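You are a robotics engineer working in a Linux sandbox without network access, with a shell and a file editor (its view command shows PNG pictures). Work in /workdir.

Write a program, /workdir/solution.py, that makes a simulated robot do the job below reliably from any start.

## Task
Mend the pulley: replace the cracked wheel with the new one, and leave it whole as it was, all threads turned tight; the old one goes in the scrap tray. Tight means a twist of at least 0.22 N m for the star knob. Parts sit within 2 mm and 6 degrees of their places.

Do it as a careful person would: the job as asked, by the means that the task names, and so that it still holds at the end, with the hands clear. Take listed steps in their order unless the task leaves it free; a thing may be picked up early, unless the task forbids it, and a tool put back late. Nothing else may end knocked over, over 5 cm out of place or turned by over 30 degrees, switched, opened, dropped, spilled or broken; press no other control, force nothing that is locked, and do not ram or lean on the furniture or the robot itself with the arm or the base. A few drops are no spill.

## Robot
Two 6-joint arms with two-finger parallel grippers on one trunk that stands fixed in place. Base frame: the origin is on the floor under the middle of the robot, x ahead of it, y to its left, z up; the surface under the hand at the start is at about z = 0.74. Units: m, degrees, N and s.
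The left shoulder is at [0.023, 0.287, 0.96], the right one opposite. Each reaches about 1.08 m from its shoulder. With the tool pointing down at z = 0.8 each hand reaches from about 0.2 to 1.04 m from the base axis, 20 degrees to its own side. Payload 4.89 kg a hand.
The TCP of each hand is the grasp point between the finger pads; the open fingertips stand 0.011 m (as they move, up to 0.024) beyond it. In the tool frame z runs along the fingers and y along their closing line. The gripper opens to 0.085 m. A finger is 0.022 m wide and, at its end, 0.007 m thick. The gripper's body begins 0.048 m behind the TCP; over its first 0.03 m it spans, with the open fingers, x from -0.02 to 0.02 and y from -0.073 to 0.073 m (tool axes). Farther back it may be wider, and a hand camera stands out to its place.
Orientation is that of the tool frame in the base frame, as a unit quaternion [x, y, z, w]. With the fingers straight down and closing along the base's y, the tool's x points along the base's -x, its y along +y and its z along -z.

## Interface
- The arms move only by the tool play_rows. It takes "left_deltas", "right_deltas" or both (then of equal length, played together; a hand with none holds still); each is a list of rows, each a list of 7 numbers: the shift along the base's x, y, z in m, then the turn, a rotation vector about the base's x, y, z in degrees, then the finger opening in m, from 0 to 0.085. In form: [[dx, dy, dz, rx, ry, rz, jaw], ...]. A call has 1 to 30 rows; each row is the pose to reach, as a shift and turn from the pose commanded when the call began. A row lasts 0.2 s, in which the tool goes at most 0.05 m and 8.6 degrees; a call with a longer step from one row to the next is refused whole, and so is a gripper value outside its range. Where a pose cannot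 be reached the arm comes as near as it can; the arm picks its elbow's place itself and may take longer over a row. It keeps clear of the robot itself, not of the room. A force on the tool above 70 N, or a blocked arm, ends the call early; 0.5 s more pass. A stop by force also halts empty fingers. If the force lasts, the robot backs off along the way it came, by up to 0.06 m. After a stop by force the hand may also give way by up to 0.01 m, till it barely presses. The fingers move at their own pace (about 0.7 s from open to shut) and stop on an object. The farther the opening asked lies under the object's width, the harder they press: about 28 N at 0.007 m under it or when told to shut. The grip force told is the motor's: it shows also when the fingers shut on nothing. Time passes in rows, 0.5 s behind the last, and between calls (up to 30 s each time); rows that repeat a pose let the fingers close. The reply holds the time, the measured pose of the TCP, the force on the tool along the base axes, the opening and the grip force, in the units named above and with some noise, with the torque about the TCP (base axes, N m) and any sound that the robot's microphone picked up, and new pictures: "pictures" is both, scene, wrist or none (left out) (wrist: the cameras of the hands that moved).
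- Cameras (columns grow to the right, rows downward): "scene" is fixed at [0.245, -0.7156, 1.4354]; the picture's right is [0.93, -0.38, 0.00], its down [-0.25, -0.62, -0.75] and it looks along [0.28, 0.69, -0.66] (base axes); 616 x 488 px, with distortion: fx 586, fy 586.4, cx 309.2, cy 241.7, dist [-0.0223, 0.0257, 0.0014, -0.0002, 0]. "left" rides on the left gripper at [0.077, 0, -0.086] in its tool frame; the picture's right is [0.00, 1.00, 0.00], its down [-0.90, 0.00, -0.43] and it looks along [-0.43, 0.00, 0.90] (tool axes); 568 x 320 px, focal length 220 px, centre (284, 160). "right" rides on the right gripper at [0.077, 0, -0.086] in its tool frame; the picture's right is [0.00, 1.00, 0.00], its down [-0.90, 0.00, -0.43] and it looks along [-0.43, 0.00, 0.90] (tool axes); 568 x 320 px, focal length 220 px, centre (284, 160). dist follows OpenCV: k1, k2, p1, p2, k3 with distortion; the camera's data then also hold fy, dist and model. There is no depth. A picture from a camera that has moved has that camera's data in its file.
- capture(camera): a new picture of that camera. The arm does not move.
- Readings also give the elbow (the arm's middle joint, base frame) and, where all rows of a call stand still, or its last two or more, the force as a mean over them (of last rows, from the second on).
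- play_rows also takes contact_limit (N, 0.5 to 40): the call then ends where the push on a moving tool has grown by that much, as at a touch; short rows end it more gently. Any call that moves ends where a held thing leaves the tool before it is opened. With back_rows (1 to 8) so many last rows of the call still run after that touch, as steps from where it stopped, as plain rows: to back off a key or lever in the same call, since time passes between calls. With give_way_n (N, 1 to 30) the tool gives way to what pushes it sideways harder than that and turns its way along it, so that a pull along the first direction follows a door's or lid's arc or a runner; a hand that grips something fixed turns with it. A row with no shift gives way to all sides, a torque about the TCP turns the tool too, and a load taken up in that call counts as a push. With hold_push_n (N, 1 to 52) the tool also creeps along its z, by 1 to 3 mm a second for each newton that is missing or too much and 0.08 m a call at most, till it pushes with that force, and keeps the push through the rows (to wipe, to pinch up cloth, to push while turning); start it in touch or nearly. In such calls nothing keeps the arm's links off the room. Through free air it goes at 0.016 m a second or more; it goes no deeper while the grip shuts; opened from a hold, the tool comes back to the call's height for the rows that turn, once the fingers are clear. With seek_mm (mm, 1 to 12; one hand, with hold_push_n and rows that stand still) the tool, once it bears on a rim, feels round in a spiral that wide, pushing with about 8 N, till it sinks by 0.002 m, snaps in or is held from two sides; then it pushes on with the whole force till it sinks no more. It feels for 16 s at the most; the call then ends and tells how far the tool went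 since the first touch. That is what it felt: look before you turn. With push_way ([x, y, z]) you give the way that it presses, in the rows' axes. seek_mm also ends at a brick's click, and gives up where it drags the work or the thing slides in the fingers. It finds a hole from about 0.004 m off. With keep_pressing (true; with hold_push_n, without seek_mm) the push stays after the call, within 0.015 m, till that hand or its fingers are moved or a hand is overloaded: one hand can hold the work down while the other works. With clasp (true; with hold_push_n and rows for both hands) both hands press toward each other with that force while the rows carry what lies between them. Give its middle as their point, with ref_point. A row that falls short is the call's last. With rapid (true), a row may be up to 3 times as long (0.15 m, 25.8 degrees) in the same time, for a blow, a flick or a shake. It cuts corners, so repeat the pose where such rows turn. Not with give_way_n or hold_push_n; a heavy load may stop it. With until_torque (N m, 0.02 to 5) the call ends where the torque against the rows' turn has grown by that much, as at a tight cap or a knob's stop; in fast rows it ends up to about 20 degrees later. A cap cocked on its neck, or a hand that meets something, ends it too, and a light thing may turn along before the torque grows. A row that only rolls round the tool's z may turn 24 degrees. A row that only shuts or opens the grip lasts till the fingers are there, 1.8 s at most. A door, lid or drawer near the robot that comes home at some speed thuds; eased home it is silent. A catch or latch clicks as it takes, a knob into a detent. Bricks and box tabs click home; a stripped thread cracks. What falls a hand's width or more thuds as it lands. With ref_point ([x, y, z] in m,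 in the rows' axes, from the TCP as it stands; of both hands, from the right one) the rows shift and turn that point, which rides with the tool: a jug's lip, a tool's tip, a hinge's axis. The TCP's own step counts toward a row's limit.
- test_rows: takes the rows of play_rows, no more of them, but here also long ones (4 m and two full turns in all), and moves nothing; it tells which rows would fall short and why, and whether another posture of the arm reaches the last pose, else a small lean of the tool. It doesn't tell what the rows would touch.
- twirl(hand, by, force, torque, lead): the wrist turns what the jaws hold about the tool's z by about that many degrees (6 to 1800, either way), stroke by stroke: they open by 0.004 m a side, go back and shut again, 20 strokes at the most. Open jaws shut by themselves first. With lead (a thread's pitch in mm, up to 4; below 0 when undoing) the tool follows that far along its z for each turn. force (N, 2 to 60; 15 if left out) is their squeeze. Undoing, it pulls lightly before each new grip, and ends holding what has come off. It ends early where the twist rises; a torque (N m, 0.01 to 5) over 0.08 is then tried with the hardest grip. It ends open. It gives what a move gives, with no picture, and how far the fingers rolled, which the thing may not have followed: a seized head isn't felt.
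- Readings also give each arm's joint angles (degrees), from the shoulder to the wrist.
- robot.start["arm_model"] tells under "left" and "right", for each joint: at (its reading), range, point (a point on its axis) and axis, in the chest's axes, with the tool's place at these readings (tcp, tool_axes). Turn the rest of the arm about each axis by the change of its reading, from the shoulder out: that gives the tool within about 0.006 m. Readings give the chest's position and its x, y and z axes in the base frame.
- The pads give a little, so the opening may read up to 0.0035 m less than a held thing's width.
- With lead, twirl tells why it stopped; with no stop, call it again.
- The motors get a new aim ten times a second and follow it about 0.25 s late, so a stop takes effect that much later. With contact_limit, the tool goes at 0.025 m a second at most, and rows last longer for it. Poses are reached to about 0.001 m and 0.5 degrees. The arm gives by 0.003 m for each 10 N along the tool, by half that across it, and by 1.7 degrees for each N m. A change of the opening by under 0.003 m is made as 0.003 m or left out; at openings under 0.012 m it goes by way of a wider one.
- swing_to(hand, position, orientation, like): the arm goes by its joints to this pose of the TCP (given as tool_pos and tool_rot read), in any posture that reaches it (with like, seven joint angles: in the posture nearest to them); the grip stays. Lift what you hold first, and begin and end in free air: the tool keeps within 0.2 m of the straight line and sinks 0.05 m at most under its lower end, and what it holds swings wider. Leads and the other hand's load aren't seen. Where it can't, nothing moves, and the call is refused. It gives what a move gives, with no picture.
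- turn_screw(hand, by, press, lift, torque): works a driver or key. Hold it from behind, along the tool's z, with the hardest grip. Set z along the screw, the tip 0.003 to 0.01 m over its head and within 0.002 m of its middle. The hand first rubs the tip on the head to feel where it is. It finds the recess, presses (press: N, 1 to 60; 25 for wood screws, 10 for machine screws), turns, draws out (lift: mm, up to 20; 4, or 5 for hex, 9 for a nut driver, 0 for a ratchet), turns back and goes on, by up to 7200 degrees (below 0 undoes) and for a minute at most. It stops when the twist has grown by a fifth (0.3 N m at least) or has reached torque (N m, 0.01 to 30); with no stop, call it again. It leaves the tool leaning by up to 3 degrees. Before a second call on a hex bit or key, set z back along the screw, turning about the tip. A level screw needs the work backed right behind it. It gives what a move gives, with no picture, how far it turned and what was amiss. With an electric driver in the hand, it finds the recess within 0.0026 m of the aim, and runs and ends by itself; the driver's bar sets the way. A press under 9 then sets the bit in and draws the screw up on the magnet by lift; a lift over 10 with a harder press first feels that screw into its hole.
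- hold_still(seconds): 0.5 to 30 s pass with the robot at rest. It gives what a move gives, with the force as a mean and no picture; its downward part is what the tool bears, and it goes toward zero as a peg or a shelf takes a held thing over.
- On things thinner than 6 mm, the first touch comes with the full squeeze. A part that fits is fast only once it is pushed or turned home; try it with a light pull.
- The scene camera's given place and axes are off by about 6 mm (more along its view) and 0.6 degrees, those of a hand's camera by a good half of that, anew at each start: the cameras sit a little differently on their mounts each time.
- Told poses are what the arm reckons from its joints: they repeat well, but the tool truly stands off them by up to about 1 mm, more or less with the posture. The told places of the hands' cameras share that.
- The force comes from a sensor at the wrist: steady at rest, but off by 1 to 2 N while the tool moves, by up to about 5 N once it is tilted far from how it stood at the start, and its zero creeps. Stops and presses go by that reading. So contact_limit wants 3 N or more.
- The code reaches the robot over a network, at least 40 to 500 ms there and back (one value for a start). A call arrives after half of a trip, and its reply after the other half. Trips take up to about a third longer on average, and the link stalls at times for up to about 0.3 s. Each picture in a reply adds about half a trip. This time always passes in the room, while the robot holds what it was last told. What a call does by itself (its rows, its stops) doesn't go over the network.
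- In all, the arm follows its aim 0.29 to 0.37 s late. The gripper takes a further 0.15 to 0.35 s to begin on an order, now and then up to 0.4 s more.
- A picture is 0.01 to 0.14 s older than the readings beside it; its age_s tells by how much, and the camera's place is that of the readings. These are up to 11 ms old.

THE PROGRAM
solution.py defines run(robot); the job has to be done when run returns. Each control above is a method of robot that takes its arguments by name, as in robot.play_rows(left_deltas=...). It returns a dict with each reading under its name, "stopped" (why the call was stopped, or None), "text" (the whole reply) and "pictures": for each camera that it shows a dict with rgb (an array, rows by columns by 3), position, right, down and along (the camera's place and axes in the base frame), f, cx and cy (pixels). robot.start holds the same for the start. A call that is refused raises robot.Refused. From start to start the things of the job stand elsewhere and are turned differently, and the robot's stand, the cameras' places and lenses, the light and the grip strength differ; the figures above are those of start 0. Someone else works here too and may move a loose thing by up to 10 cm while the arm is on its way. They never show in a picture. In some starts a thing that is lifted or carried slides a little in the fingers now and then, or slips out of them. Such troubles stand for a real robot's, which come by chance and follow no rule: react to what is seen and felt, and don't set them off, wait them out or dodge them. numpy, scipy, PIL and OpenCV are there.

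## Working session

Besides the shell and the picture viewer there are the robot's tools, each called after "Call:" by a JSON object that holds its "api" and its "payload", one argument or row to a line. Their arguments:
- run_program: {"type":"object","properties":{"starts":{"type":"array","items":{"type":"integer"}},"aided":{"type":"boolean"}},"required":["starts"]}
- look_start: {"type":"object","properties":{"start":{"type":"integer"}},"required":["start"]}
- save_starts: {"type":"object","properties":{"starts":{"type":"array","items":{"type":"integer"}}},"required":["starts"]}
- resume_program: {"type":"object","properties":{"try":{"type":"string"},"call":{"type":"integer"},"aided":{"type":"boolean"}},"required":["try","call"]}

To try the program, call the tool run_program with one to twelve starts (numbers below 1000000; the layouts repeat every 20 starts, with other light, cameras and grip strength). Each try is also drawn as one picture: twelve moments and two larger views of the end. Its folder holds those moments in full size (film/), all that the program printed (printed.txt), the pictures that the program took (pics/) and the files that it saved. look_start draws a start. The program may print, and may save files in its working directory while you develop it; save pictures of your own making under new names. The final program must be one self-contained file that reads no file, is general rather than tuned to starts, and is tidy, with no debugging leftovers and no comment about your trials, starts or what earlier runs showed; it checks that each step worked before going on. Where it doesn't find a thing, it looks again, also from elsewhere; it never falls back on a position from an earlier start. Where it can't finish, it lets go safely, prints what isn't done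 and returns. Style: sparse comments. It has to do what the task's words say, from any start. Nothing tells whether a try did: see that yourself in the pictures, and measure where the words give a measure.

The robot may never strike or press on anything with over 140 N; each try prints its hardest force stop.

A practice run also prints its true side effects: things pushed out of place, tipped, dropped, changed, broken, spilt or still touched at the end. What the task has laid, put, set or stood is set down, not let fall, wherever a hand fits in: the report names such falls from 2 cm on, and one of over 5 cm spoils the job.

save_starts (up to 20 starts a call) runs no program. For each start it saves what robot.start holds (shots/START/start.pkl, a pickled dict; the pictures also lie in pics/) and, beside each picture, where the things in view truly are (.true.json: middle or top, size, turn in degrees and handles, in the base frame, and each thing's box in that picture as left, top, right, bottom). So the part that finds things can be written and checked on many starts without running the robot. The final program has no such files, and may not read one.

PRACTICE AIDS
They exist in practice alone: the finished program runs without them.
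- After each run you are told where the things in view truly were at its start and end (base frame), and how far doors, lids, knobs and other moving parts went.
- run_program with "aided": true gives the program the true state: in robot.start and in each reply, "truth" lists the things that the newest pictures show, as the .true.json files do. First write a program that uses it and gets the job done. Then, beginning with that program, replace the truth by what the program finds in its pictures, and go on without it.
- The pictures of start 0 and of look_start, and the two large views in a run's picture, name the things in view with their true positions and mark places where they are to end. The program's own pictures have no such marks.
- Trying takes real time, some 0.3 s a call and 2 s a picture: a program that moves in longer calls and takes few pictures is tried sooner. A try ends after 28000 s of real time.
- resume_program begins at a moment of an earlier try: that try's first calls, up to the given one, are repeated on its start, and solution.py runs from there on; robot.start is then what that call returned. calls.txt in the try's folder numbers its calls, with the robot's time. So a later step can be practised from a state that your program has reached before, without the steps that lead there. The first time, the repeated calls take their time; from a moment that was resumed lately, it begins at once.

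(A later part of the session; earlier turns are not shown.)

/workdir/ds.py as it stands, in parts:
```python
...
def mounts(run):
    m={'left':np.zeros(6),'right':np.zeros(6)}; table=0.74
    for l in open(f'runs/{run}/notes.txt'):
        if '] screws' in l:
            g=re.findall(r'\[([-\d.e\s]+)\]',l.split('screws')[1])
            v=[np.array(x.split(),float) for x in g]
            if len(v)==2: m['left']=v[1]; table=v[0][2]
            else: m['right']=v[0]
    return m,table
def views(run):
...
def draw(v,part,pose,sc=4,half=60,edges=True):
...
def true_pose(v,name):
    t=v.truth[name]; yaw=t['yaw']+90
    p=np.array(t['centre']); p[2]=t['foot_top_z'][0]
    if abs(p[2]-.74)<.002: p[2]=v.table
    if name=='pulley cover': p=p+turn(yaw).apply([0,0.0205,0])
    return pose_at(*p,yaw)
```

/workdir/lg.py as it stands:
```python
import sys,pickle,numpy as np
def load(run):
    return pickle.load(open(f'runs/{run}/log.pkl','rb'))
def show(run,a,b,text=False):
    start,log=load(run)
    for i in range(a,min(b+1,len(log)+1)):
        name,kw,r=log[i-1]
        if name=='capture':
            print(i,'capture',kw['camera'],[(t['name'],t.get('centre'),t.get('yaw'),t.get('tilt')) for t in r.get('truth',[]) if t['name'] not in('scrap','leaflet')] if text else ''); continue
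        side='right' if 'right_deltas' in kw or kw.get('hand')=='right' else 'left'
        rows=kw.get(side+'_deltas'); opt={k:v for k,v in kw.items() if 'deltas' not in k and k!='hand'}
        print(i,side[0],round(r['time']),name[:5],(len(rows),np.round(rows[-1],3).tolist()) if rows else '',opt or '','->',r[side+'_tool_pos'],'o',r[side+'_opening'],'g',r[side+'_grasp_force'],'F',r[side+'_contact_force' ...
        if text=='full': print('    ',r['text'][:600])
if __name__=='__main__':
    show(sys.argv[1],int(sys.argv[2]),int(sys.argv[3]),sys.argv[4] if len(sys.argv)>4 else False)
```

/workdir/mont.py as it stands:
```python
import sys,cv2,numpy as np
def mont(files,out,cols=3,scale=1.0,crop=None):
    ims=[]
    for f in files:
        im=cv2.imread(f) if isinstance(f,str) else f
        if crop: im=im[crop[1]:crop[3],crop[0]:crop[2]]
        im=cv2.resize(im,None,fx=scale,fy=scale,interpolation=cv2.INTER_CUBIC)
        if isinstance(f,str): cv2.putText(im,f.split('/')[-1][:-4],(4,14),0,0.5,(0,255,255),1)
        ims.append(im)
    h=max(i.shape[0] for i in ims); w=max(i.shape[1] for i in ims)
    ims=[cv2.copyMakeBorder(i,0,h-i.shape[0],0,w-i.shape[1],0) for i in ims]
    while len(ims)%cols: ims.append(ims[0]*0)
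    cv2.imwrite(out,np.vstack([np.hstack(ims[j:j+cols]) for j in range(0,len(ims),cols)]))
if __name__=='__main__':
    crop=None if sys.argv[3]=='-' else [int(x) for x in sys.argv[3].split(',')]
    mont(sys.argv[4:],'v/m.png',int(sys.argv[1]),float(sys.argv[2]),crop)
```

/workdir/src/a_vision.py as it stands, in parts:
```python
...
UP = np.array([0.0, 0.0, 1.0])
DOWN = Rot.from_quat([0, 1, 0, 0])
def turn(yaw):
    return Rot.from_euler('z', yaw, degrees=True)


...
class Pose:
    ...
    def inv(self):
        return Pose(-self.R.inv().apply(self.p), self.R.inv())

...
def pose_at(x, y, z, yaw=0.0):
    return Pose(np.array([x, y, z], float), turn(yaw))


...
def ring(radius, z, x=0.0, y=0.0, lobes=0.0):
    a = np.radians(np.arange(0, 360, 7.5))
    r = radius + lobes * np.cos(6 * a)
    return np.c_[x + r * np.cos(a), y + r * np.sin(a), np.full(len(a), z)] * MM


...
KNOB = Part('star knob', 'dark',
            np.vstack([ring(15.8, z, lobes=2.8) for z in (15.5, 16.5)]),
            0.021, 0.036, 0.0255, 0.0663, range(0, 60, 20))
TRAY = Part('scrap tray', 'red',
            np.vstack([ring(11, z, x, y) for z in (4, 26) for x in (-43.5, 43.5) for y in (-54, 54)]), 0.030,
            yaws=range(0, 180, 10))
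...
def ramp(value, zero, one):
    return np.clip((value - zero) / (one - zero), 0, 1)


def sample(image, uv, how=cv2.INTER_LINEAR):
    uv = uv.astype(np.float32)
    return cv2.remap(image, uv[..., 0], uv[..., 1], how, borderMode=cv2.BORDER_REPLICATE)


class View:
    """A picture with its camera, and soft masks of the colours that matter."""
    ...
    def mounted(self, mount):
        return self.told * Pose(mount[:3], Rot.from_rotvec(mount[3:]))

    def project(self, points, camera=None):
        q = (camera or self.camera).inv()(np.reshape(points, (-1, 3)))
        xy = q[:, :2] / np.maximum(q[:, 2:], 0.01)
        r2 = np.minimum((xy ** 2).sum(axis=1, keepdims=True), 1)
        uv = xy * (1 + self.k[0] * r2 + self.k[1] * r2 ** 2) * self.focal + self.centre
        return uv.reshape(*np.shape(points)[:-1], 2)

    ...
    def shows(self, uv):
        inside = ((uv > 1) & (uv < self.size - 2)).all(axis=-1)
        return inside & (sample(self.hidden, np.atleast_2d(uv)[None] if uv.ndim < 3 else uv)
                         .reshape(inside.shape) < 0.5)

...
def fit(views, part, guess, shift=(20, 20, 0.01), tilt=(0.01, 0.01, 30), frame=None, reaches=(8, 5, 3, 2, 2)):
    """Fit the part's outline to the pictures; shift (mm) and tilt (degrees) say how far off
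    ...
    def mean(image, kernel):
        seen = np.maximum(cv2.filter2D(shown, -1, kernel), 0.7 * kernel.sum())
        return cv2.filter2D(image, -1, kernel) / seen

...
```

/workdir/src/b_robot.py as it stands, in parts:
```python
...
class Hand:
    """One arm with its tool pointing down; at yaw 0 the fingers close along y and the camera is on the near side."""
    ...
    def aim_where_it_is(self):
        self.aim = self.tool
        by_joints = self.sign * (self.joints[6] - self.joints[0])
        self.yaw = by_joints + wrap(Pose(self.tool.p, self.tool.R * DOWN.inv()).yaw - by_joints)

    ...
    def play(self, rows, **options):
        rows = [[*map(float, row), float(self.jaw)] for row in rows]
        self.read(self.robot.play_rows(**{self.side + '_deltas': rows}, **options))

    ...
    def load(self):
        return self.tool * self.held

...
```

```bash
cd /workdir && python3 slips.py '016*'; python3 lg.py 016_start6 100 106 | cut -c1-330; python3 lg.py 016_start14 120 122 | cut -c1-200;  python3 lg.py 016_start14 122 122 full | grep -a "out of\|short"; python3 lg.py 016_start18 9 11| cut -c1-200; grep -h "in hand" runs/016*/notes.txt | cut -d' ' -f5- | sort | tr '\n' ';'
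```

```text
016_start13 62 pulley cover OUT [ 0.2 -0.2 46. ] tilt 0 at [0.736, -0.011, 0.799] o 0.0 dt 2.7 from [-0.  0. 46.] ['contact_limit']
016_start2 150 cracked wheel OUT [42.3  0.8 97. ] tilt 0 at [0.653, -0.326, 0.748] o 0.0 dt 6.0 from [  75. -135.   97.] []
016_start2 151 cracked wheel slide [-1.000e+00  1.000e-01  2.015e+02] tilt 0 at [0.653, -0.326, 0.748] o 0.0 dt 8.0 from [  74. -134.  298.] []
016_start2 152 cracked wheel slide [-145.4    1.3   -0.6] tilt 0 at [0.653, -0.326, 0.748] o 0.0 dt 9.8 from [ -72. -135.  298.] []
016_start2 153 cracked wheel slide [  0.3 232.    0.8] tilt 0 at [0.653, -0.326, 0.748] o 0.0 dt 11.9 from [ -72. -368.  298.] []
016_start2 154 cracked wheel slide [  0.6   0.4 179.6] tilt 0 at [0.653, -0.326, 0.748] o 0.0 dt 13.7 from [ -72. -368.  478.] []
016_start6 104 cracked wheel OUT [ 0.3  2.2 17.5] tilt 0 at [0.787, 0.16, 0.774] o 0.0288 dt 1.5 from [ 3.  0. 17.] ['contact_limit']
016_start6 105 cracked wheel slide [ 0.  -3.1  5.2] tilt 0 at [0.787, 0.16, 0.774] o 0.012 dt 3.0 from [ 1.  0. 23.] []
016_start6 106 cracked wheel slide [ 0.4 -0.2  7. ] tilt 0 at [0.787, 0.16, 0.774] o 0.0076 dt 4.0 from [ 0.  1. 30.] []
016_start6 107 cracked wheel slide [0.2 0.3 9.8] tilt 0 at [0.787, 0.16, 0.774] o 0.0076 dt 5.1 from [ 0.  1. 39.] []
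016_start6 108 cracked wheel slide [0.4 0.3 2.5] tilt 0 at [0.787, 0.16, 0.774] o 0.0076 dt 6.2 from [ 0.  1. 42.] []
100 l 378 play_ (3, [0.09, 0.0, 0.0, 0.0, 0.0, 0.0, 0.074])  -> [0.785, 0.1591, 0.8816] o 0.0744 g 0.1 F [-0.1, -0.5, -0.5] 
101 l 379 play_ (2, [0.0, 0.0, -0.016, 0.0, 0.0, 0.0, 0.074])  -> [0.785, 0.1589, 0.8655] o 0.0744 g 0.1 F [0.4, -0.1, 0.2] 
102 l 383 play_ (17, [0.0, 0.0, -0.076, 0.0, 0.0, 0.0, 0.074]) {'contact_limit': 5} -> [0.7854, 0.1589, 0.7891] o 0.0744 g 0.0 F [-0.1, -0.7, -0.4] 
103 l 385 play_ (2, [0.0, 0.0, 0.0, 0.0, 0.0, 0.0, 0.0])  -> [0.7856, 0.1589, 0.7893] o 0.056 g 34.8 F [0.1, -0.3, -0.6] 
104 l 387 play_ (16, [0.0, 0.0, 0.071, 0.0, 0.0, 0.0, 0.0]) {'contact_limit': 12} -> [0.7884, 0.1592, 0.8068] o 0.0288 g 2.8 F [-1.0, -0.1, 0.5] stopped in row 5 (left hand): the held thing left the tool; the commanded pose is now the measured one
105 l 388 play_ (4, [0.0, 0.0, 0.125, 0.083, 0.729, -0.001, 0.0])  -> [0.7861, 0.1592, 0.812] o 0.012 g 34.7 F [4.4, -0.9, -3.4] stopped in row 3 (left hand): the force on the tool passed its limit at 70 N (the readings are from after the 
106 l 389 play_ (4, [0.0, 0.0, 0.119, -0.002, -0.648, 0.0, 0.0])  -> [0.786, 0.1596, 0.819] o 0.0076 g 34.4 F [2.1, 0.6, -2.7] stopped in row 3 (left hand): the force on the tool passed its limit at 70 N (the readings are from after the 
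120 r 436 play_ (6, [0.216, -0.0, 0.0, 0.0, 0.0, 0.0, 0.085])  -> [0.7598, 0.0693, 1.0598] o 0.0852 g 0.1 F [-0.6, 0.2, 0.0] 
121 r 437 play_ (2, [0.006, -0.0, 0.001, -0.229, 0.229, 0.028, 0.085])  -> [0.7609, 0.0687, 1.0594] o 0.0852 g 0.0 F [0.2, 0.9, 0.6] 
122 r 438 play_ (2, [0.005, 0.001, 0.001, -0.229, 0.344, 0.028, 0.085])  -> [0.7619, 0.0679, 1.0594] o 0.0852 g 0.1 F [-0.3, 0.4, 0.5] 
9 l 15 play_ (5, [0.15, 0.0, 0.0, 0.0, 0.0, 0.0, 0.085])  -> [0.7501, -0.0823, 1.0595] o 0.0853 g 0.0 F [-0.1, -0.3, 0.1] 
10 l 16 play_ (2, [0.019, -0.001, 0.0, 0.115, 0.229, -0.13, 0.085])  -> [0.7517, -0.0815, 1.0594] o 0.0853 g 0.0 F [0.1, -1.0, -0.2] 
11 l 17 play_ (2, [0.018, -0.002, 0.001, 0.115, 0.344, -0.13, 0.085])  -> [0.7527, -0.0818, 1.0584] o 0.0853 g 0.0 F [0.2, -0.6, -0.2] 
in hand cover [ 0.2 -0.7  0. ] 0.4 0.94;in hand cover [ 0.3 -0.5  0. ] 0.2 0.94;in hand cover [ 0.4 -0.1  0. ] 0.5 0.98;in hand cover [ 0.4 -0.2  0. ] 0.6 0.94;in hand cover [ 0.4 -0.4 -0. ] 0.2 0.96;in hand cover [ 0.5 -0.5  0. ] 0.6 0.92;in hand cover [ 0.6 -0.1  0. ] 0.1 0.98;in hand cover [0.2 0.  0. ] 0.4 0.96;in hand cover [0.3 0.3 0. ] 0.5 0.96;in hand new wheel [ 0.3 -0.1  0. ] 0.7 0.77;in hand new wheel [ 0.4 -0.3  0. ] -5.3 0.71;in hand new wheel [ 0.4 -0.4  0. ] 4.4 0.71;in hand new wheel [ 0.7 -0.2  0. ] -3.9 0.71;in hand new wheel [ 0.7 -0.4  0. ] 0.7 0.69;in hand new wheel [-0.3 -0.   0. ] -3.9 0.69;in hand new wheel [-0.8  0.4  0. ] 0.2 0.74;in hand new wheel [0.4 0.1 0. ] -5.5 0.71;in hand new wheel [1.  0.4 0. ] -8.2 0.72;in hand spacer [ 0.4 -0.3 -0. ] 1.5 1.0;in hand spacer [ 0.5 -0.4 -0. ] 0.0 1.0;in hand spacer [ 0.9 -0.2  0. ] 10.5 1.0;in hand spacer [ 0.9 -0.2  0. ] 2.5 1.0;in hand spacer [ 0.9 -0.3 -0. ] 0.4 1.0;in hand spacer [ 1.7 -0.3  0. ] 2.4 1.0;in hand spacer [0.7 0.3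 0. ] 2.1 1.0;in hand spacer [1.  0.4 0. ] -4.1 1.0;in hand spacer [1.1 0.1 0. ] -3.4 1.0;in hand star knob [ 1.3  0.2 -0. ] -11.2 0.39;in hand star knob [ 3.4 -0.2 -0. ] 2.4 0.37;in hand star knob [ 3.7  0.3 -0. ] -1.4 0.5;in hand star knob [ 4.1 -0.  -0. ] -1.0 0.45;in hand star knob [ 4.2  0.2 -0. ] -1.4 0.5;in hand star knob [-0.   0.5  0. ] -0.8 0.61;in hand star knob [-0.  -0.5  0. ] -0.5 0.62;in hand star knob [-0.2  0.   0. ] -1.4 0.68;in hand star knob [-0.4 -0.4  0. ] 0.1 0.69;in hand star knob [-0.4 -0.4 -0. ] 0.4 0.77;in hand star knob [-0.4 -0.7 -0. ] 1.1 0.74;in hand star knob [-0.6  0.1  0. ] -0.9 0.7;in hand star knob [0.1 0.  0. ] -0.5 0.73;
```

```bash
cd /workdir && grep -h "tray\|cracked" runs/016_start{5,2,8}/notes.txt | cut -c1-100; python3 - <<'EOF'
from ds import *
ims=[]
for run,i in (('016_start19',235),('016_start19',317),('016_start15',197),('016_start16',186)):
    V={v.i:v for v in views(run)}
    i=min(V,key=lambda k:abs(k-i)); v=V[i]
    pose=true_pose(v,'star knob')
    p,q=fit([v],KNOB,pose,shift=(.01,.01,.01))
    ims.append(draw(v,KNOB,p,3,60))
import re
for run in ('016_start5','016_start2'):
  V={v.i:v for v in views(run)}
  for l in open(f'runs/{run}/notes.txt'):
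    if 'see scrap tray' in l:
        i=int(l[1:l.index(']')]); last=(i,l)
  i,l=last; v=V[i]; x=re.findall(r'[-\d.]+',l[l.index('tray'):]); 
  ims.append(draw(v,TRAY,pose_at(*map(float,x[:4])),1.3,138))
mont(ims,'v/m.png',3,1)
EOF
```

```text
[91]    see scrap tray [ 0.8861 -0.2315  0.7404] 70 0.73 1.0
[109]    set down cracked wheel [ 0.671 -0.091  0.74 ] -0.1
[140]    see cracked wheel [ 0.6713 -0.0902  0.7404] 0 0.97 1.0
[140]    see cracked wheel [0.7608 0.0885 0.7404] 0 0.34 0.68
[140]    see cracked wheel [ 0.7613 -0.0472  0.7404] 0 0.28 0.43
[143]    near cracked wheel [ 0.6713 -0.0902  0.7404] 0.0 0.97 yaw 0
[150]    see scrap tray [ 0.8681 -0.2248  0.7404] 70 0.47 0.81
[152]    set down cracked wheel [ 0.868 -0.225  0.744] -0.1
[257] The pulley is mended and the cracked wheel is in the scrap tray.
[91]    see scrap tray [ 0.8226 -0.326   0.7407] 0 0.81 0.91
[111]    set down cracked wheel [ 0.621 -0.191  0.741] 0.0
[141]    see cracked wheel [ 0.6216 -0.1915  0.7407] 0 1.0 1.0
[141]    see cracked wheel [ 0.7125 -0.0328  0.7407] 0 0.31 0.45
[141]    see cracked wheel [ 0.7112 -0.1488  0.7407] 0 0.26 0.43
[144]    near cracked wheel [ 0.6216 -0.1912  0.7407] -0.0 1.0 yaw 0
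[150] Trying again: the cracked wheel slipped out of the fingers
[159]    see scrap tray [ 0.8226 -0.326   0.7407] -1 0.82 0.93
[191]    see cracked wheel [ 0.652  -0.3263  0.7407] 0 1.0 1.0
[191]    see cracked wheel [ 0.7134 -0.0336  0.7407] 0 0.31 0.46
[191]    see cracked wheel [ 0.7121 -0.1489  0.7407] 0 0.32 0.42
[195]    near cracked wheel [ 0.6527 -0.3265  0.7407] 0.0 1.0 yaw 0
[202]    see scrap tray [ 0.8253 -0.3272  0.7407] 0 0.61 0.8
[204]    set down cracked wheel [ 0.825 -0.327  0.745] 0.2
[303] The pulley is mended and the cracked wheel is in the scrap tray.
[90]    see scrap tray [ 0.8052 -0.2463  0.7396] 158 0.67 1.0
[108]    set down cracked wheel [ 0.67 -0.09  0.74] -0.7
[137]    see cracked wheel [ 0.6689 -0.0902  0.7396] 0 1.0 1.0
[137]    see cracked wheel [0.7622 0.0625 0.7396] 0 0.28 0.38
[137]    see cracked wheel [ 0.76   -0.0482  0.7396] 0 0.26 0.44
[137]    see cracked wheel [ 0.7624 -0.0169  0.7396] 0 0.29 0.29
[140]    near cracked wheel [ 0.6685 -0.0903  0.7396] -0.0 1.0 yaw 0
[147]    see scrap tray [ 0.8081 -0.2483  0.7396] 158 0.6 0.8
[149]    set down cracked wheel [ 0.808 -0.248  0.744] -0.0
[253] The pulley is mended and the cracked wheel is in the scrap tray.
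```

View /workdir/v/m.png

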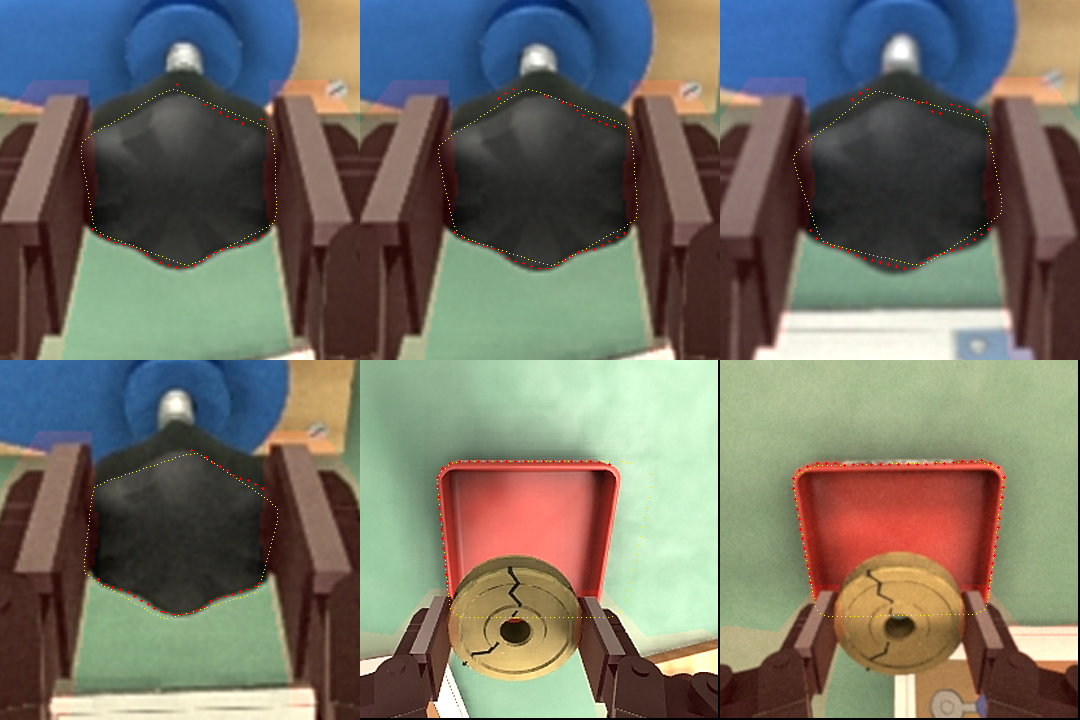

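```bash
cd /workdir && grep -n "set down star\|stack" runs/016_start16/notes.txt | head -3; python3 lg.py 016_start16 40 46 | cut -c1-170; cat src/a_vision.py src/b_robot.py > solution.py; cat >> solution.py <<'EOF'

import pickle
def goto(h, p, R):
    d=np.array(p)-h.tool.p; rv=(R*h.tool.R.inv()).as_rotvec(degrees=True)
    n=int(max(1,np.ceil(np.linalg.norm(d)/.04),np.ceil(np.linalg.norm(rv)/8)))
    rows=[[*(d*i/n),*(rv*i/n)] for i in range(1,n+1)]
    h.play(rows+rows[-1:]); h.aim_where_it_is()
    print(h.side,h.tool.p,np.round(np.linalg.norm((R*h.tool.R.inv()).as_rotvec(degrees=True)),1),h.joints,h.stopped)
def rx(a): return Rot.from_euler('x',a,degrees=True)
def run(robot):
    robot.start.setdefault('arm_model',{s:{'point':[[.06,.42*k,0]]} for s,k in(('left',1),('right',-1))})
    L,R=Hand(robot,'left'),Hand(robot,'right'); L.jaw=0; log=[]
    goto(L,[.55,.08,.98],turn(0)*DOWN)
    goto(L,[.55,.05,.98],rx(-90)*DOWN)
    goto(R,[.55,-.25,1.05],DOWN)
    goto(R,[.55,-.15,.98],rx(90)*DOWN)
    for p,Q in (([.55,-.03,.98],rx(90)*DOWN),([.55,-.05,.98],rx(90)*turn(-90)*DOWN),([.55,-.01,.98],rx(90)*turn(-90)*DOWN),([.55,-.07,.99],rx(80)*turn(-90)*DOWN)):
        goto(R,p,Q); log.append((robot.capture(camera='right'),R.tool,L.tool))
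    robot.capture(camera='scene')
    pickle.dump([(a,(b.p,b.R),(c.p,c.R)) for a,b,c in log],open('side.pkl','wb'))
EOF
```

```text
2:[30] stack 86.9
4:[46]    set down star knob [0.62 0.03 0.74] 3.7
5:[51] stack 66.5
40 l 199 twirl  {'by': -1800, 'force': 15, 'lead': -1.25} -> [0.7356, 0.1097, 0.8387] o 0.0536 g 0.0 F [0.3, -0.3, 0.0] 
41 l 262 twirl  {'by': -1800, 'force': 15, 'lead': -1.25} -> [0.7359, 0.1096, 0.8475] o 0.0359 g 34.2 F [-0.1, -0.4, -0.1] it has come off its thread and is still held
42 l 264 play_ (2, [0.0, 0.0, 0.0, -0.215, 0.079, 0.0, 0.0])  -> [0.7359, 0.1096, 0.8474] o 0.0359 g 34.7 F [0.2, -0.3, -0.2] 
43 l 265 play_ (4, [0.0, 0.0, 0.015, 0.0, 0.0, 0.0, 0.0]) {'contact_limit': 12} -> [0.7356, 0.1097, 0.8617] o 0.0359 g 34.5 F [0.4, -0.2, -0.1] 
44 l 268 play_ (7, [-0.116, 0.0, 0.0, 0.0, 0.0, 0.0, 0.0])  -> [0.6202, 0.1096, 0.8622] o 0.0359 g 34.6 F [0.6, -0.3, -0.1] 
45 l 272 play_ (19, [0.0, -0.08, 0.0, 0.0, 0.0, -139.652, 0.0])  -> [0.6198, 0.0297, 0.862] o 0.0359 g 34.6 F [0.6, -0.1, 0.3] 
46 l 277 play_ (21, [0.0, 0.0, -0.096, 0.0, 0.0, 0.0, 0.0]) {'contact_limit': 5} -> [0.6198, 0.0299, 0.7687] o 0.0359 g 35.0 F [0.7, -0.2, 1.5] stopped in row 21 (left ha
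```

Call:
{"api": "resume_program", "payload": {
  "try": "016_start16",
  "call": 45,
  "aided": true
}}

```text
start 16: the program ran to its end; ended at 292 s after 13 calls; force stops 0; side effects: none; picture: runs/017_start16/film.png
truly, at the start (base frame, m): new wheel middle [0.795, 0.345, 0.748], turned -98.0 degrees; pulley cover middle [0.736, 0.089, 0.798], turned -90.0 degrees; star knob middle [0.736, 0.11, 0.817], turned -90.0 degrees; cracked wheel middle [0.736, 0.11, 0.774], turned -90.0 degrees; scrap top [0.703, -0.157, 0.744], turned -107.0 degrees; scrap tray middle [0.703, -0.157, 0.755], turned -107.0 degrees
truly, at the end (base frame, m): new wheel middle [0.795, 0.345, 0.748], turned -98.0 degrees; pulley cover middle [0.736, 0.089, 0.798], turned -90.0 degrees; star knob middle [0.553, 0.069, 0.75], turned -100.0 degrees; cracked wheel middle [0.736, 0.11, 0.774], turned -90.0 degrees; scrap top [0.703, -0.157, 0.744], turned -107.0 degrees; scrap tray middle [0.703, -0.157, 0.755], turned -107.0 degrees
left [0.5504 0.0802 0.9802] 0.5 [21.6, 16.0, 0.0, 95.9, 111.9, 89.7, 21.4] 
left [0.55   0.0724 0.9801] 67.2 [13.3, 12.1, 0.0, 105.4, 122.8, 67.8, 14.0] stopped in row 4 (left hand): the held thing left the tool; the commanded pose is now the measured one
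right [ 0.5501 -0.2495  1.0499] 0.2 [4.3, 2.7, 0.0, 101.0, 103.7, 90.1, 4.3] 
right [ 0.5502 -0.15    0.9803] 0.3 [-12.6, 25.4, 0.0, 106.8, 42.4, 12.6, -90.1] 
right [ 0.5494 -0.0299  0.9799] 0.2 [1.6, 27.5, 0.0, 103.5, 41.9, -1.6, -89.3] 
right [ 0.5502 -0.0501  0.9801] 0.4 [-0.7, 33.5, 0.0, 96.0, 9.5, 0.5, -29.8] 
right [ 0.5497 -0.046   0.9799] 0.2 [-0.2, 33.5, 0.0, 95.7, 9.4, 0.1, -29.7] 
right [ 0.5506 -0.0699  0.99  ] 0.3 [-2.6, 43.0, 0.0, 89.0, -61.6, -10.4, -104.0]
```

```bash
cd /workdir && ls runs/017_start16/pics | tail -12; cat runs/017_start16/pics/*scene*.true.json 2>/dev/null | head -c 600; python3 - <<'EOF'
from ds import *
ims=[]
for v in views('015_start2'):
    if 'star knob' in v.truth and v.truth['star knob']['tilt']>90:
        pose=pose_at(*v.truth['star knob']['centre'][:2],.74); uv=v.project(pose.p[None])
        if v.shows(uv)[0]:
            print(v.i,np.linalg.norm(v.camera.p-pose.p)); ims.append(draw(v,KNOB,pose,8,25,False))
im=cv2.imread('start0/pics/000_scene.png')
mont(ims[:4],'v/m.png',4,1)
EOF
```

```text
065_right.json
065_right.png
067_right.json
067_right.png
069_right.json
069_right.png
071_right.json
071_right.png
072_scene.json
072_scene.png
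131 0.5778231364793214
163 0.5774521212165111
```

```bash
cd /workdir && python3 lg.py 014_start0 47 49 | cut -c1-150; cat src/a_vision.py src/b_robot.py > solution.py; cat >> solution.py <<'EOF'

import pickle
def goto(h, p, R, jaw=None, **kw):
    if jaw is not None: h.jaw=jaw
    d=np.array(p)-h.tool.p; rv=(R*h.tool.R.inv()).as_rotvec(degrees=True)
    n=int(max(1,np.ceil(np.linalg.norm(d)/(.005 if kw else .04)),np.ceil(np.linalg.norm(rv)/8)))
    rows=[[*(d*i/n),*(rv*i/n)] for i in range(1,n+1)]
    h.play(rows+rows[-1:],**kw); h.aim_where_it_is()
    if kw or h.stopped: print(h.tool.p,h.opening,h.joints,h.stopped[:60])
def ry(a): return Rot.from_euler('y',a,degrees=True)
def run(robot):
    robot.start.setdefault('arm_model',{s:{'point':[[.06,.42*k,0]]} for s,k in(('left',1),('right',-1))})
    L=Hand(robot,'left'); log=[]
    def snap():
        r=robot.capture(camera='left'); log.append((r,L.tool.p,L.tool.R,L.opening))
        t=[t for t in r['truth'] if t['name']=='star knob'][0]; print('  ',t['centre'],t['tilt'],t['yaw'],t['size'],t['foot_top_z']); return np.array(t['centre'])
    goto(L,L.tool.p+[0,0,.06],DOWN,.07); c=snap()
    for stage in range(2):
        R1=ry(-35)*DOWN; R2=ry(55)*DOWN
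        z=R1.apply(UP); g=c+[0,0,.003]-z*0.013
        goto(L,g-z*.04,R1); snap()
        goto(L,g,R1,contact_limit=5); goto(L,g,R1,0); snap()
        goto(L,g+[0,0,.04],R1)
        g=np.array([.45,-.07,.79])-R2.apply(UP)*.013
        goto(L,g,R2); snap()
        goto(L,g-[0,0,.05],R2,contact_limit=4); snap()
        goto(L,L.tool.p,R2,.07); robot.hold_still(seconds=2); snap()
        goto(L,L.tool.p+[0,0,.07],R2); goto(L,[.45,-.07,.82],DOWN); c=snap()
        goto(L,[*c[:2],.80],turn(-90)*DOWN); c=snap();goto(L,[*c[:2],.81],DOWN)
    pickle.dump(log,open('side.pkl','wb'))
EOF
```

```text
47 l 272 play_ (12, [0.0, 0.0, -0.054, 0.0, 0.0, 0.0, 0.0]) {'contact_limit': 5} -> [0.5212, -0.0704, 0.7673] o 0.036 g 27.4 F [0.0, -0.1, 0.9] stoppe
48 l 273 play_ (2, [0.0, 0.0, 0.0, 0.0, 0.0, 0.0, 0.05])  -> [0.5211, -0.0704, 0.7673] o 0.0499 g 0.0 F [0.0, 0.2, -0.1] 
49 l 276 play_ (11, [0.0, 0.0, 0.097, 0.0, 0.0, 0.0, 0.05])  -> [0.5209, -0.0703, 0.864] o 0.0499 g 0.1 F [-0.2, 0.1, -0.6] 
```

Call:
{"api": "resume_program", "payload": {
  "try": "014_start0",
  "call": 48,
  "aided": true
}}

```text
start 0: the program ran to its end; ended at 335 s after 40 calls; force stops 0; side effects: none; picture: runs/018_start0/film.png
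truly, at the start (base frame, m): new wheel middle [0.515, 0.157, 0.748], turned 61.0 degrees; pulley cover middle [0.636, -0.011, 0.798], turned -90.0 degrees; star knob middle [0.636, 0.01, 0.817], turned -90.0 degrees; cracked wheel middle [0.636, 0.01, 0.774], turned -90.0 degrees; scrap top [0.556, -0.292, 0.744], turned -69.0 degrees; scrap tray middle [0.556, -0.292, 0.755], turned -69.0 degrees; leaflet middle [0.837, 0.041, 0.873], turned -92.0 degrees
truly, at the end (base frame, m): pulley cover middle [0.636, -0.011, 0.799], turned -90.0 degrees; star knob middle [0.447, -0.07, 0.75], turned -79.0 degrees; cracked wheel middle [0.636, 0.01, 0.774], turned -90.0 degrees; scrap top [0.556, -0.292, 0.744], turned -69.0 degrees; scrap tray middle [0.556, -0.292, 0.755], turned -69.0 degrees; leaflet middle [0.837, 0.041, 0.873], turned -92.0 degrees
   [0.521, -0.07, 0.75] 0 -91.0 [0.036, 0.036, 0.021] [0.74, 0.761]
   [0.521, -0.07, 0.75] 0 -91.0 [0.036, 0.036, 0.021] [0.74, 0.761]
[ 0.5138 -0.0707  0.763 ] 0.0701 [44.0, 44.4, 0.0, 108.2, 179.5, 113.6, 38.4] 
   [0.521, -0.07, 0.751] 0 -91.0 [0.036, 0.036, 0.021] [0.74, 0.761]
   [0.446, -0.07, 0.791] 90 -90.0 [0.036, 0.036, 0.021] [0.773, 0.809]
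[ 0.4607 -0.0699  0.7656] 0.036 [29.3, 58.4, 0.0, 62.4, 69.7, 66.3, 17.9] stopped in row 9 (left hand): the force on the tool changed 
   [0.446, -0.07, 0.758] 90 -90.0 [0.036, 0.036, 0.021] [0.74, 0.776]
   [0.446, -0.067, 0.758] 90 -90.0 [0.036, 0.036, 0.021] [0.738, 0.779]
   [0.446, -0.067, 0.758] 90 -90.0 [0.036, 0.036, 0.021] [0.738, 0.779]
   [0.446, -0.067, 0.758] 90 -90.0 [0.036, 0.036, 0.021] [0.738, 0.779]
   [0.446, -0.067, 0.758] 90 -90.0 [0.036, 0.036, 0.021] [0.738, 0.779]
[ 0.4385 -0.0676  0.7724] 0.0701 [49.6, 40.0, 0.0, 115.5, 179.8, 116.2, 44.2] 
   [0.445, -0.067, 0.758] 90 -90.0 [0.036, 0.036, 0.021] [0.737, 0.778]
   [0.448, -0.071, 0.79] 180 -80.0 [0.036, 0.036, 0.021] [0.78, 0.801]
[ 0.4603 -0.07    0.762 ] 0.0355 [29.4, 59.0, 0.0, 61.8, 69.2, 66.4, 17.7] stopped in row 10 (left hand): the force on the tool changed
   [0.447, -0.07, 0.755] 180 -81.0 [0.036, 0.036, 0.021] [0.744, 0.765]
   [0.447, -0.07, 0.75] 180 -79.0 [0.036, 0.036, 0.021] [0.74, 0.761]
   [0.447, -0.07, 0.75] 180 -79.0 [0.036, 0.036, 0.021] [0.74, 0.761]
   [0.447, -0.07, 0.75] 180 -79.0 [0.036, 0.036, 0.021] [0.74, 0.761]
```

```bash
cd /workdir && python3 - <<'EOF'
from ds import *
L=pickle.load(open('runs/018_start0/side.pkl','rb')); m=mounts('014_start0')[0]['left']
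ims=[]
for r,p,R,o in L:
    v=View(r['pictures']['left'],m); t=[t for t in r['truth'] if t['name']=='star knob'][0]
    c=v.project(np.array([t['centre']]))[0]; h=48
    M=np.array([[3,0,-(c[0]-h)*3],[0,3,-(c[1]-h)*3]],float)
    ims.append(np.clip(cv2.warpAffine(v.rgb[:,:,::-1].copy(),M,(6*h,)*2,flags=cv2.INTER_CUBIC)*1.6,0,255).astype(np.uint8))
mont(ims,'v/m.png',5,1)
EOF
```

```text
(no output)
```

View /workdir/v/m.png

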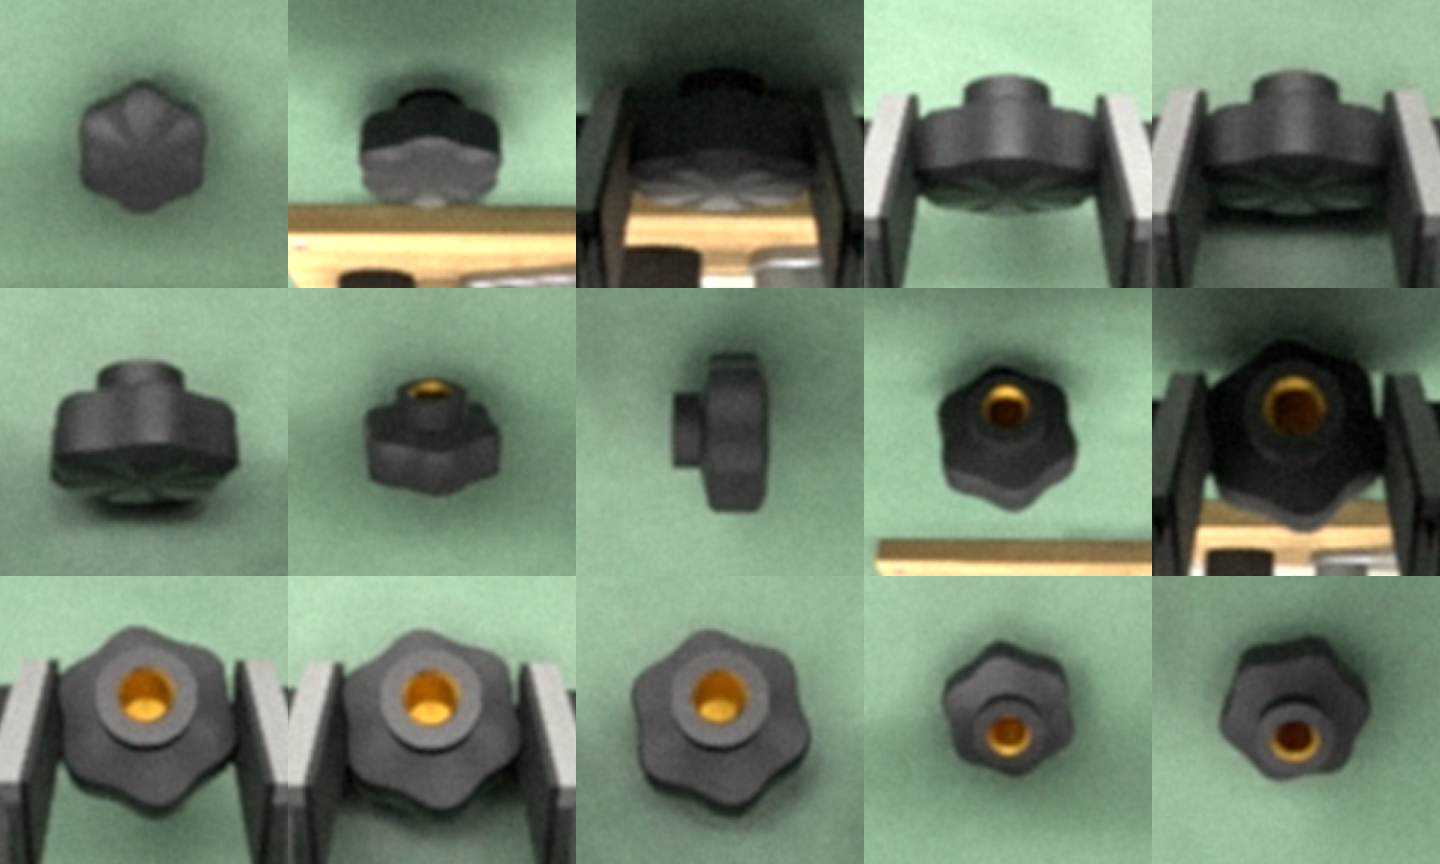

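```bash
cd /workdir && cat > cs.py <<'EOF'
from ds import *
def feats(v):
    log=np.log(cv2.GaussianBlur(v.rgb,(0,0),1.0)+6)
    green=log[...,1]-(log[...,0]+log[...,2])/2; warm=log[...,0]-log[...,2]; light=log.mean(2)
    mat=(green>.12)&(green<.32)&(np.abs(warm)<.25)&(light>3.9)
    return np.dstack([light-np.median(light[mat]),green+.2-np.median(green[mat]),warm-np.median(warm[mat])])
if __name__=='__main__':
  np.set_printoptions(precision=2,suppress=True,linewidth=200)
  for run in [d[5:] for d in sorted(glob.glob('runs/016*'))][:9]:
    S={}
    st,log=load(run); ax=[t for t in st['truth'] if t['name']=='cracked wheel'][0]['centre']; B=pose_at(*ax[:2],.74)
    for v in views(run):
        F=feats(v)
        def add(k,P):
            uv=v.project(P); ok=v.shows(uv)
            if ok.any() and np.linalg.norm(v.camera.p-P[0])<.33: S.setdefault(k,[]).append(sample(F,uv[ok][None])[0])
        if abs(v.opening-.056)<.01: continue
        add('wood',B([[-.04,y,.01] for y in np.linspace(-.11,.035,12)]))
        add('idler',B([[x,-.105+y,.052] for x,y in((-.01,0),(.01,0),(0,-.01))]))
        on=[n for n,t in v.truth.items() if 'centre' in t and np.hypot(*(np.array(t['centre'][:2])-ax[:2]))<.03]
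        if not on: add('bracket',B([[-.02,0,.024],[-.015,.015,.024],[-.015,-.02,.024]]))
        for n in('new wheel','cracked wheel'):
            if n in v.truth and v.truth[n]['foot_top_z'][0]<.75: add(n,true_pose(v,n)(ring(18,16)[::4]))
    print(run[9:],' | '.join(f"{k[:7]} {np.percentile(np.vstack(S[k]),[10,90],axis=0).T.ravel()}" for k in('wood','cracked wheel','new wheel','bracket','idler') if k in S))
EOF
python3 cs.py
```

```text
10 wood [0.   0.28 0.08 0.1  0.5  0.59] | cracked [-0.07  0.3   0.14  0.16  0.58  0.65] | new whe [0.5  0.69 0.02 0.03 0.09 0.1 ] | bracket [ 0.27  0.51  0.    0.01 -0.01  0.01] | idler [-0.06  0.36  0.01  0.21 -0.    0.49]
13 wood [0.03 0.26 0.08 0.1  0.5  0.59] | cracked [-0.12  0.29  0.15  0.17  0.59  0.67] | new whe [0.48 0.7  0.02 0.03 0.09 0.1 ] | bracket [ 0.17  0.5   0.    0.01 -0.01  0.01] | idler [-0.06  0.35  0.01  0.21  0.    0.53]
14 wood [0.02 0.25 0.08 0.09 0.48 0.6 ] | new whe [0.55 0.6  0.02 0.03 0.11 0.11] | idler [0.01 0.35 0.02 0.2  0.01 0.45]
15 wood [0.06 0.3  0.08 0.1  0.5  0.61] | cracked [0.03 0.24 0.15 0.16 0.63 0.66] | new whe [0.45 0.64 0.02 0.03 0.1  0.11] | bracket [0.2  0.49 0.   0.01 0.01 0.02] | idler [-0.08  0.32  0.02  0.2   0.    0.38]
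16 wood [0.06 0.25 0.08 0.1  0.49 0.59] | cracked [-0.03  0.14  0.15  0.17  0.64  0.68] | new whe [0.37 0.63 0.02 0.02 0.09 0.1 ] | bracket [0.18 0.18 0.01 0.01 0.01 0.01] | idler [-0.03  0.29  0.02  0.21 -0.    0.48]
17 wood [0.03 0.28 0.08 0.1  0.49 0.59] | cracked [-0.13  0.27  0.14  0.16  0.59  0.66] | new whe [0.49 0.67 0.02 0.03 0.09 0.1 ] | bracket [0.19 0.47 0.   0.01 0.   0.01] | idler [-0.07  0.33  0.01  0.2   0.    0.45]
18 
19 wood [-0.09  0.28  0.08  0.1   0.48  0.59] | cracked [-0.05  0.29  0.14  0.16  0.58  0.65] | new whe [0.32 0.58 0.02 0.03 0.09 0.1 ] | bracket [ 0.37  0.54  0.    0.01 -0.    0.01] | idler [-0.12  0.32  0.01  0.21 -0.    0.41]
2 wood [0.03 0.27 0.08 0.1  0.47 0.58] | cracked [-0.11  0.24  0.14  0.16  0.57  0.66] | new whe [0.37 0.61 0.02 0.03 0.06 0.09] | bracket [ 0.26  0.49  0.01  0.02 -0.02  0.  ] | idler [-0.05  0.38  0.02  0.21  0.    0.42]
```

```bash
cd /workdir && cat > cm.py <<'EOF'
from cs import *
def cls(v):
    F=feats(v); light,green,warm=np.moveaxis(F,2,0)
    plain=ramp(np.abs(warm),.35,.2)
    M={'olive':(ramp(warm,.3,.45)*ramp(green,.11,.135)*ramp(warm,1.1,.9),(0,200,200)),
       'ivory':(ramp(green,.13,.07)*plain*ramp(warm,.035,.065)*ramp(light,-.35,-.05),(255,255,255)),
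       'black':(ramp(light,-.75,-.95)*ramp(np.abs(warm),.25,.15),(200,0,200)),
       'dark':(v.mask['dark'],(50,0,50)),
       'brass':(v.mask['brass'],(0,0,255)),'blue':(v.mask['blue'],(255,80,0)),'table':(v.mask['table'],(0,60,0))}
    return np.clip(sum(m[...,None]*np.array(c) for m,c in M.values()),0,255).astype(np.uint8)
if __name__=='__main__':
    V={v.i:v for v in views('016_start10')}
    print(list(V))
    K=list(V); ims=[]
    for i in (K[2],K[10],K[11],K[-10],K[-7],K[-1]):
        ims+= [V[i].rgb[:,:,::-1].astype(np.uint8),cls(V[i])]
    mont(ims,'v/m.png',4,.85)
EOF
python3 cm.py
```

```text
[8, 12, 15, 18, 21, 24, 27, 35, 56, 75, 89, 97, 118, 121, 124, 127, 130, 133, 137, 140, 148, 154, 167, 171, 174, 180, 189, 192, 199, 209, 212, 219, 228, 231, 238]
```

View /workdir/v/m.png

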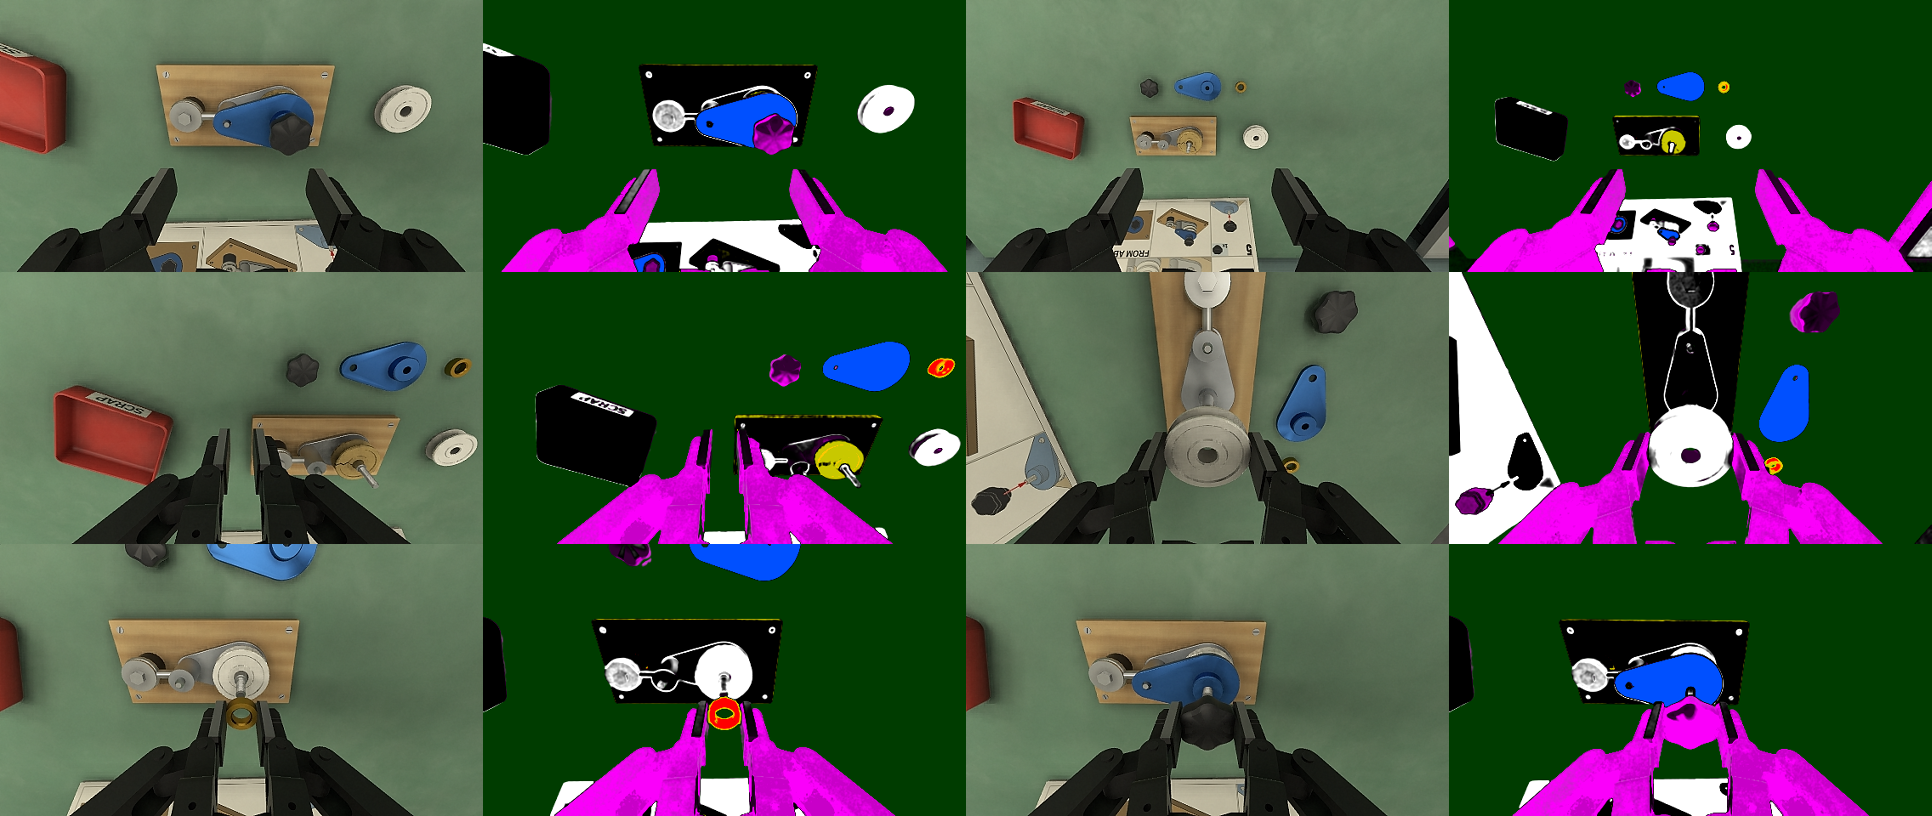

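```bash
cd /workdir && python3 - <<'EOF'
from ds import *
V={v.i:v for v in views('016_start10')}
B=pose_at(.736,.01,V[12].table)
cyl=[(0,30,18,23),(-56,12,23,50),(-103,17,34,47),(-103,14,10,34)]
ims=[]
for i in (118,124,127,133):
    v=V[i]; c=v.project(B([[0,-.045,.03]]))[0]; sc=3.2
    M=np.array([[sc,0,-(c[0]-130)*sc],[0,sc,-(c[1]-85)*sc]],float)
    im=np.clip(cv2.warpAffine(v.rgb[:,:,::-1].copy(),M,(830,545),flags=cv2.INTER_CUBIC)*1.3,0,255).astype(np.uint8)
    v.camera=v.mounted(mounts('016_start10')[0][v.side])
    for y,r,z0,z1 in cyl:
        for z,col in((z0,(0,0,255)),(z1,(0,255,255))):
            for u in v.project(B(ring(r,z,y=y))): cv2.circle(im,tuple((M[:,:2]@u+M[:,2]).round().astype(int)),1,col,-1)
    ims.append(im)
mont(ims,'v/m.png',2,.9)
EOF
```

```text
(no output)
```

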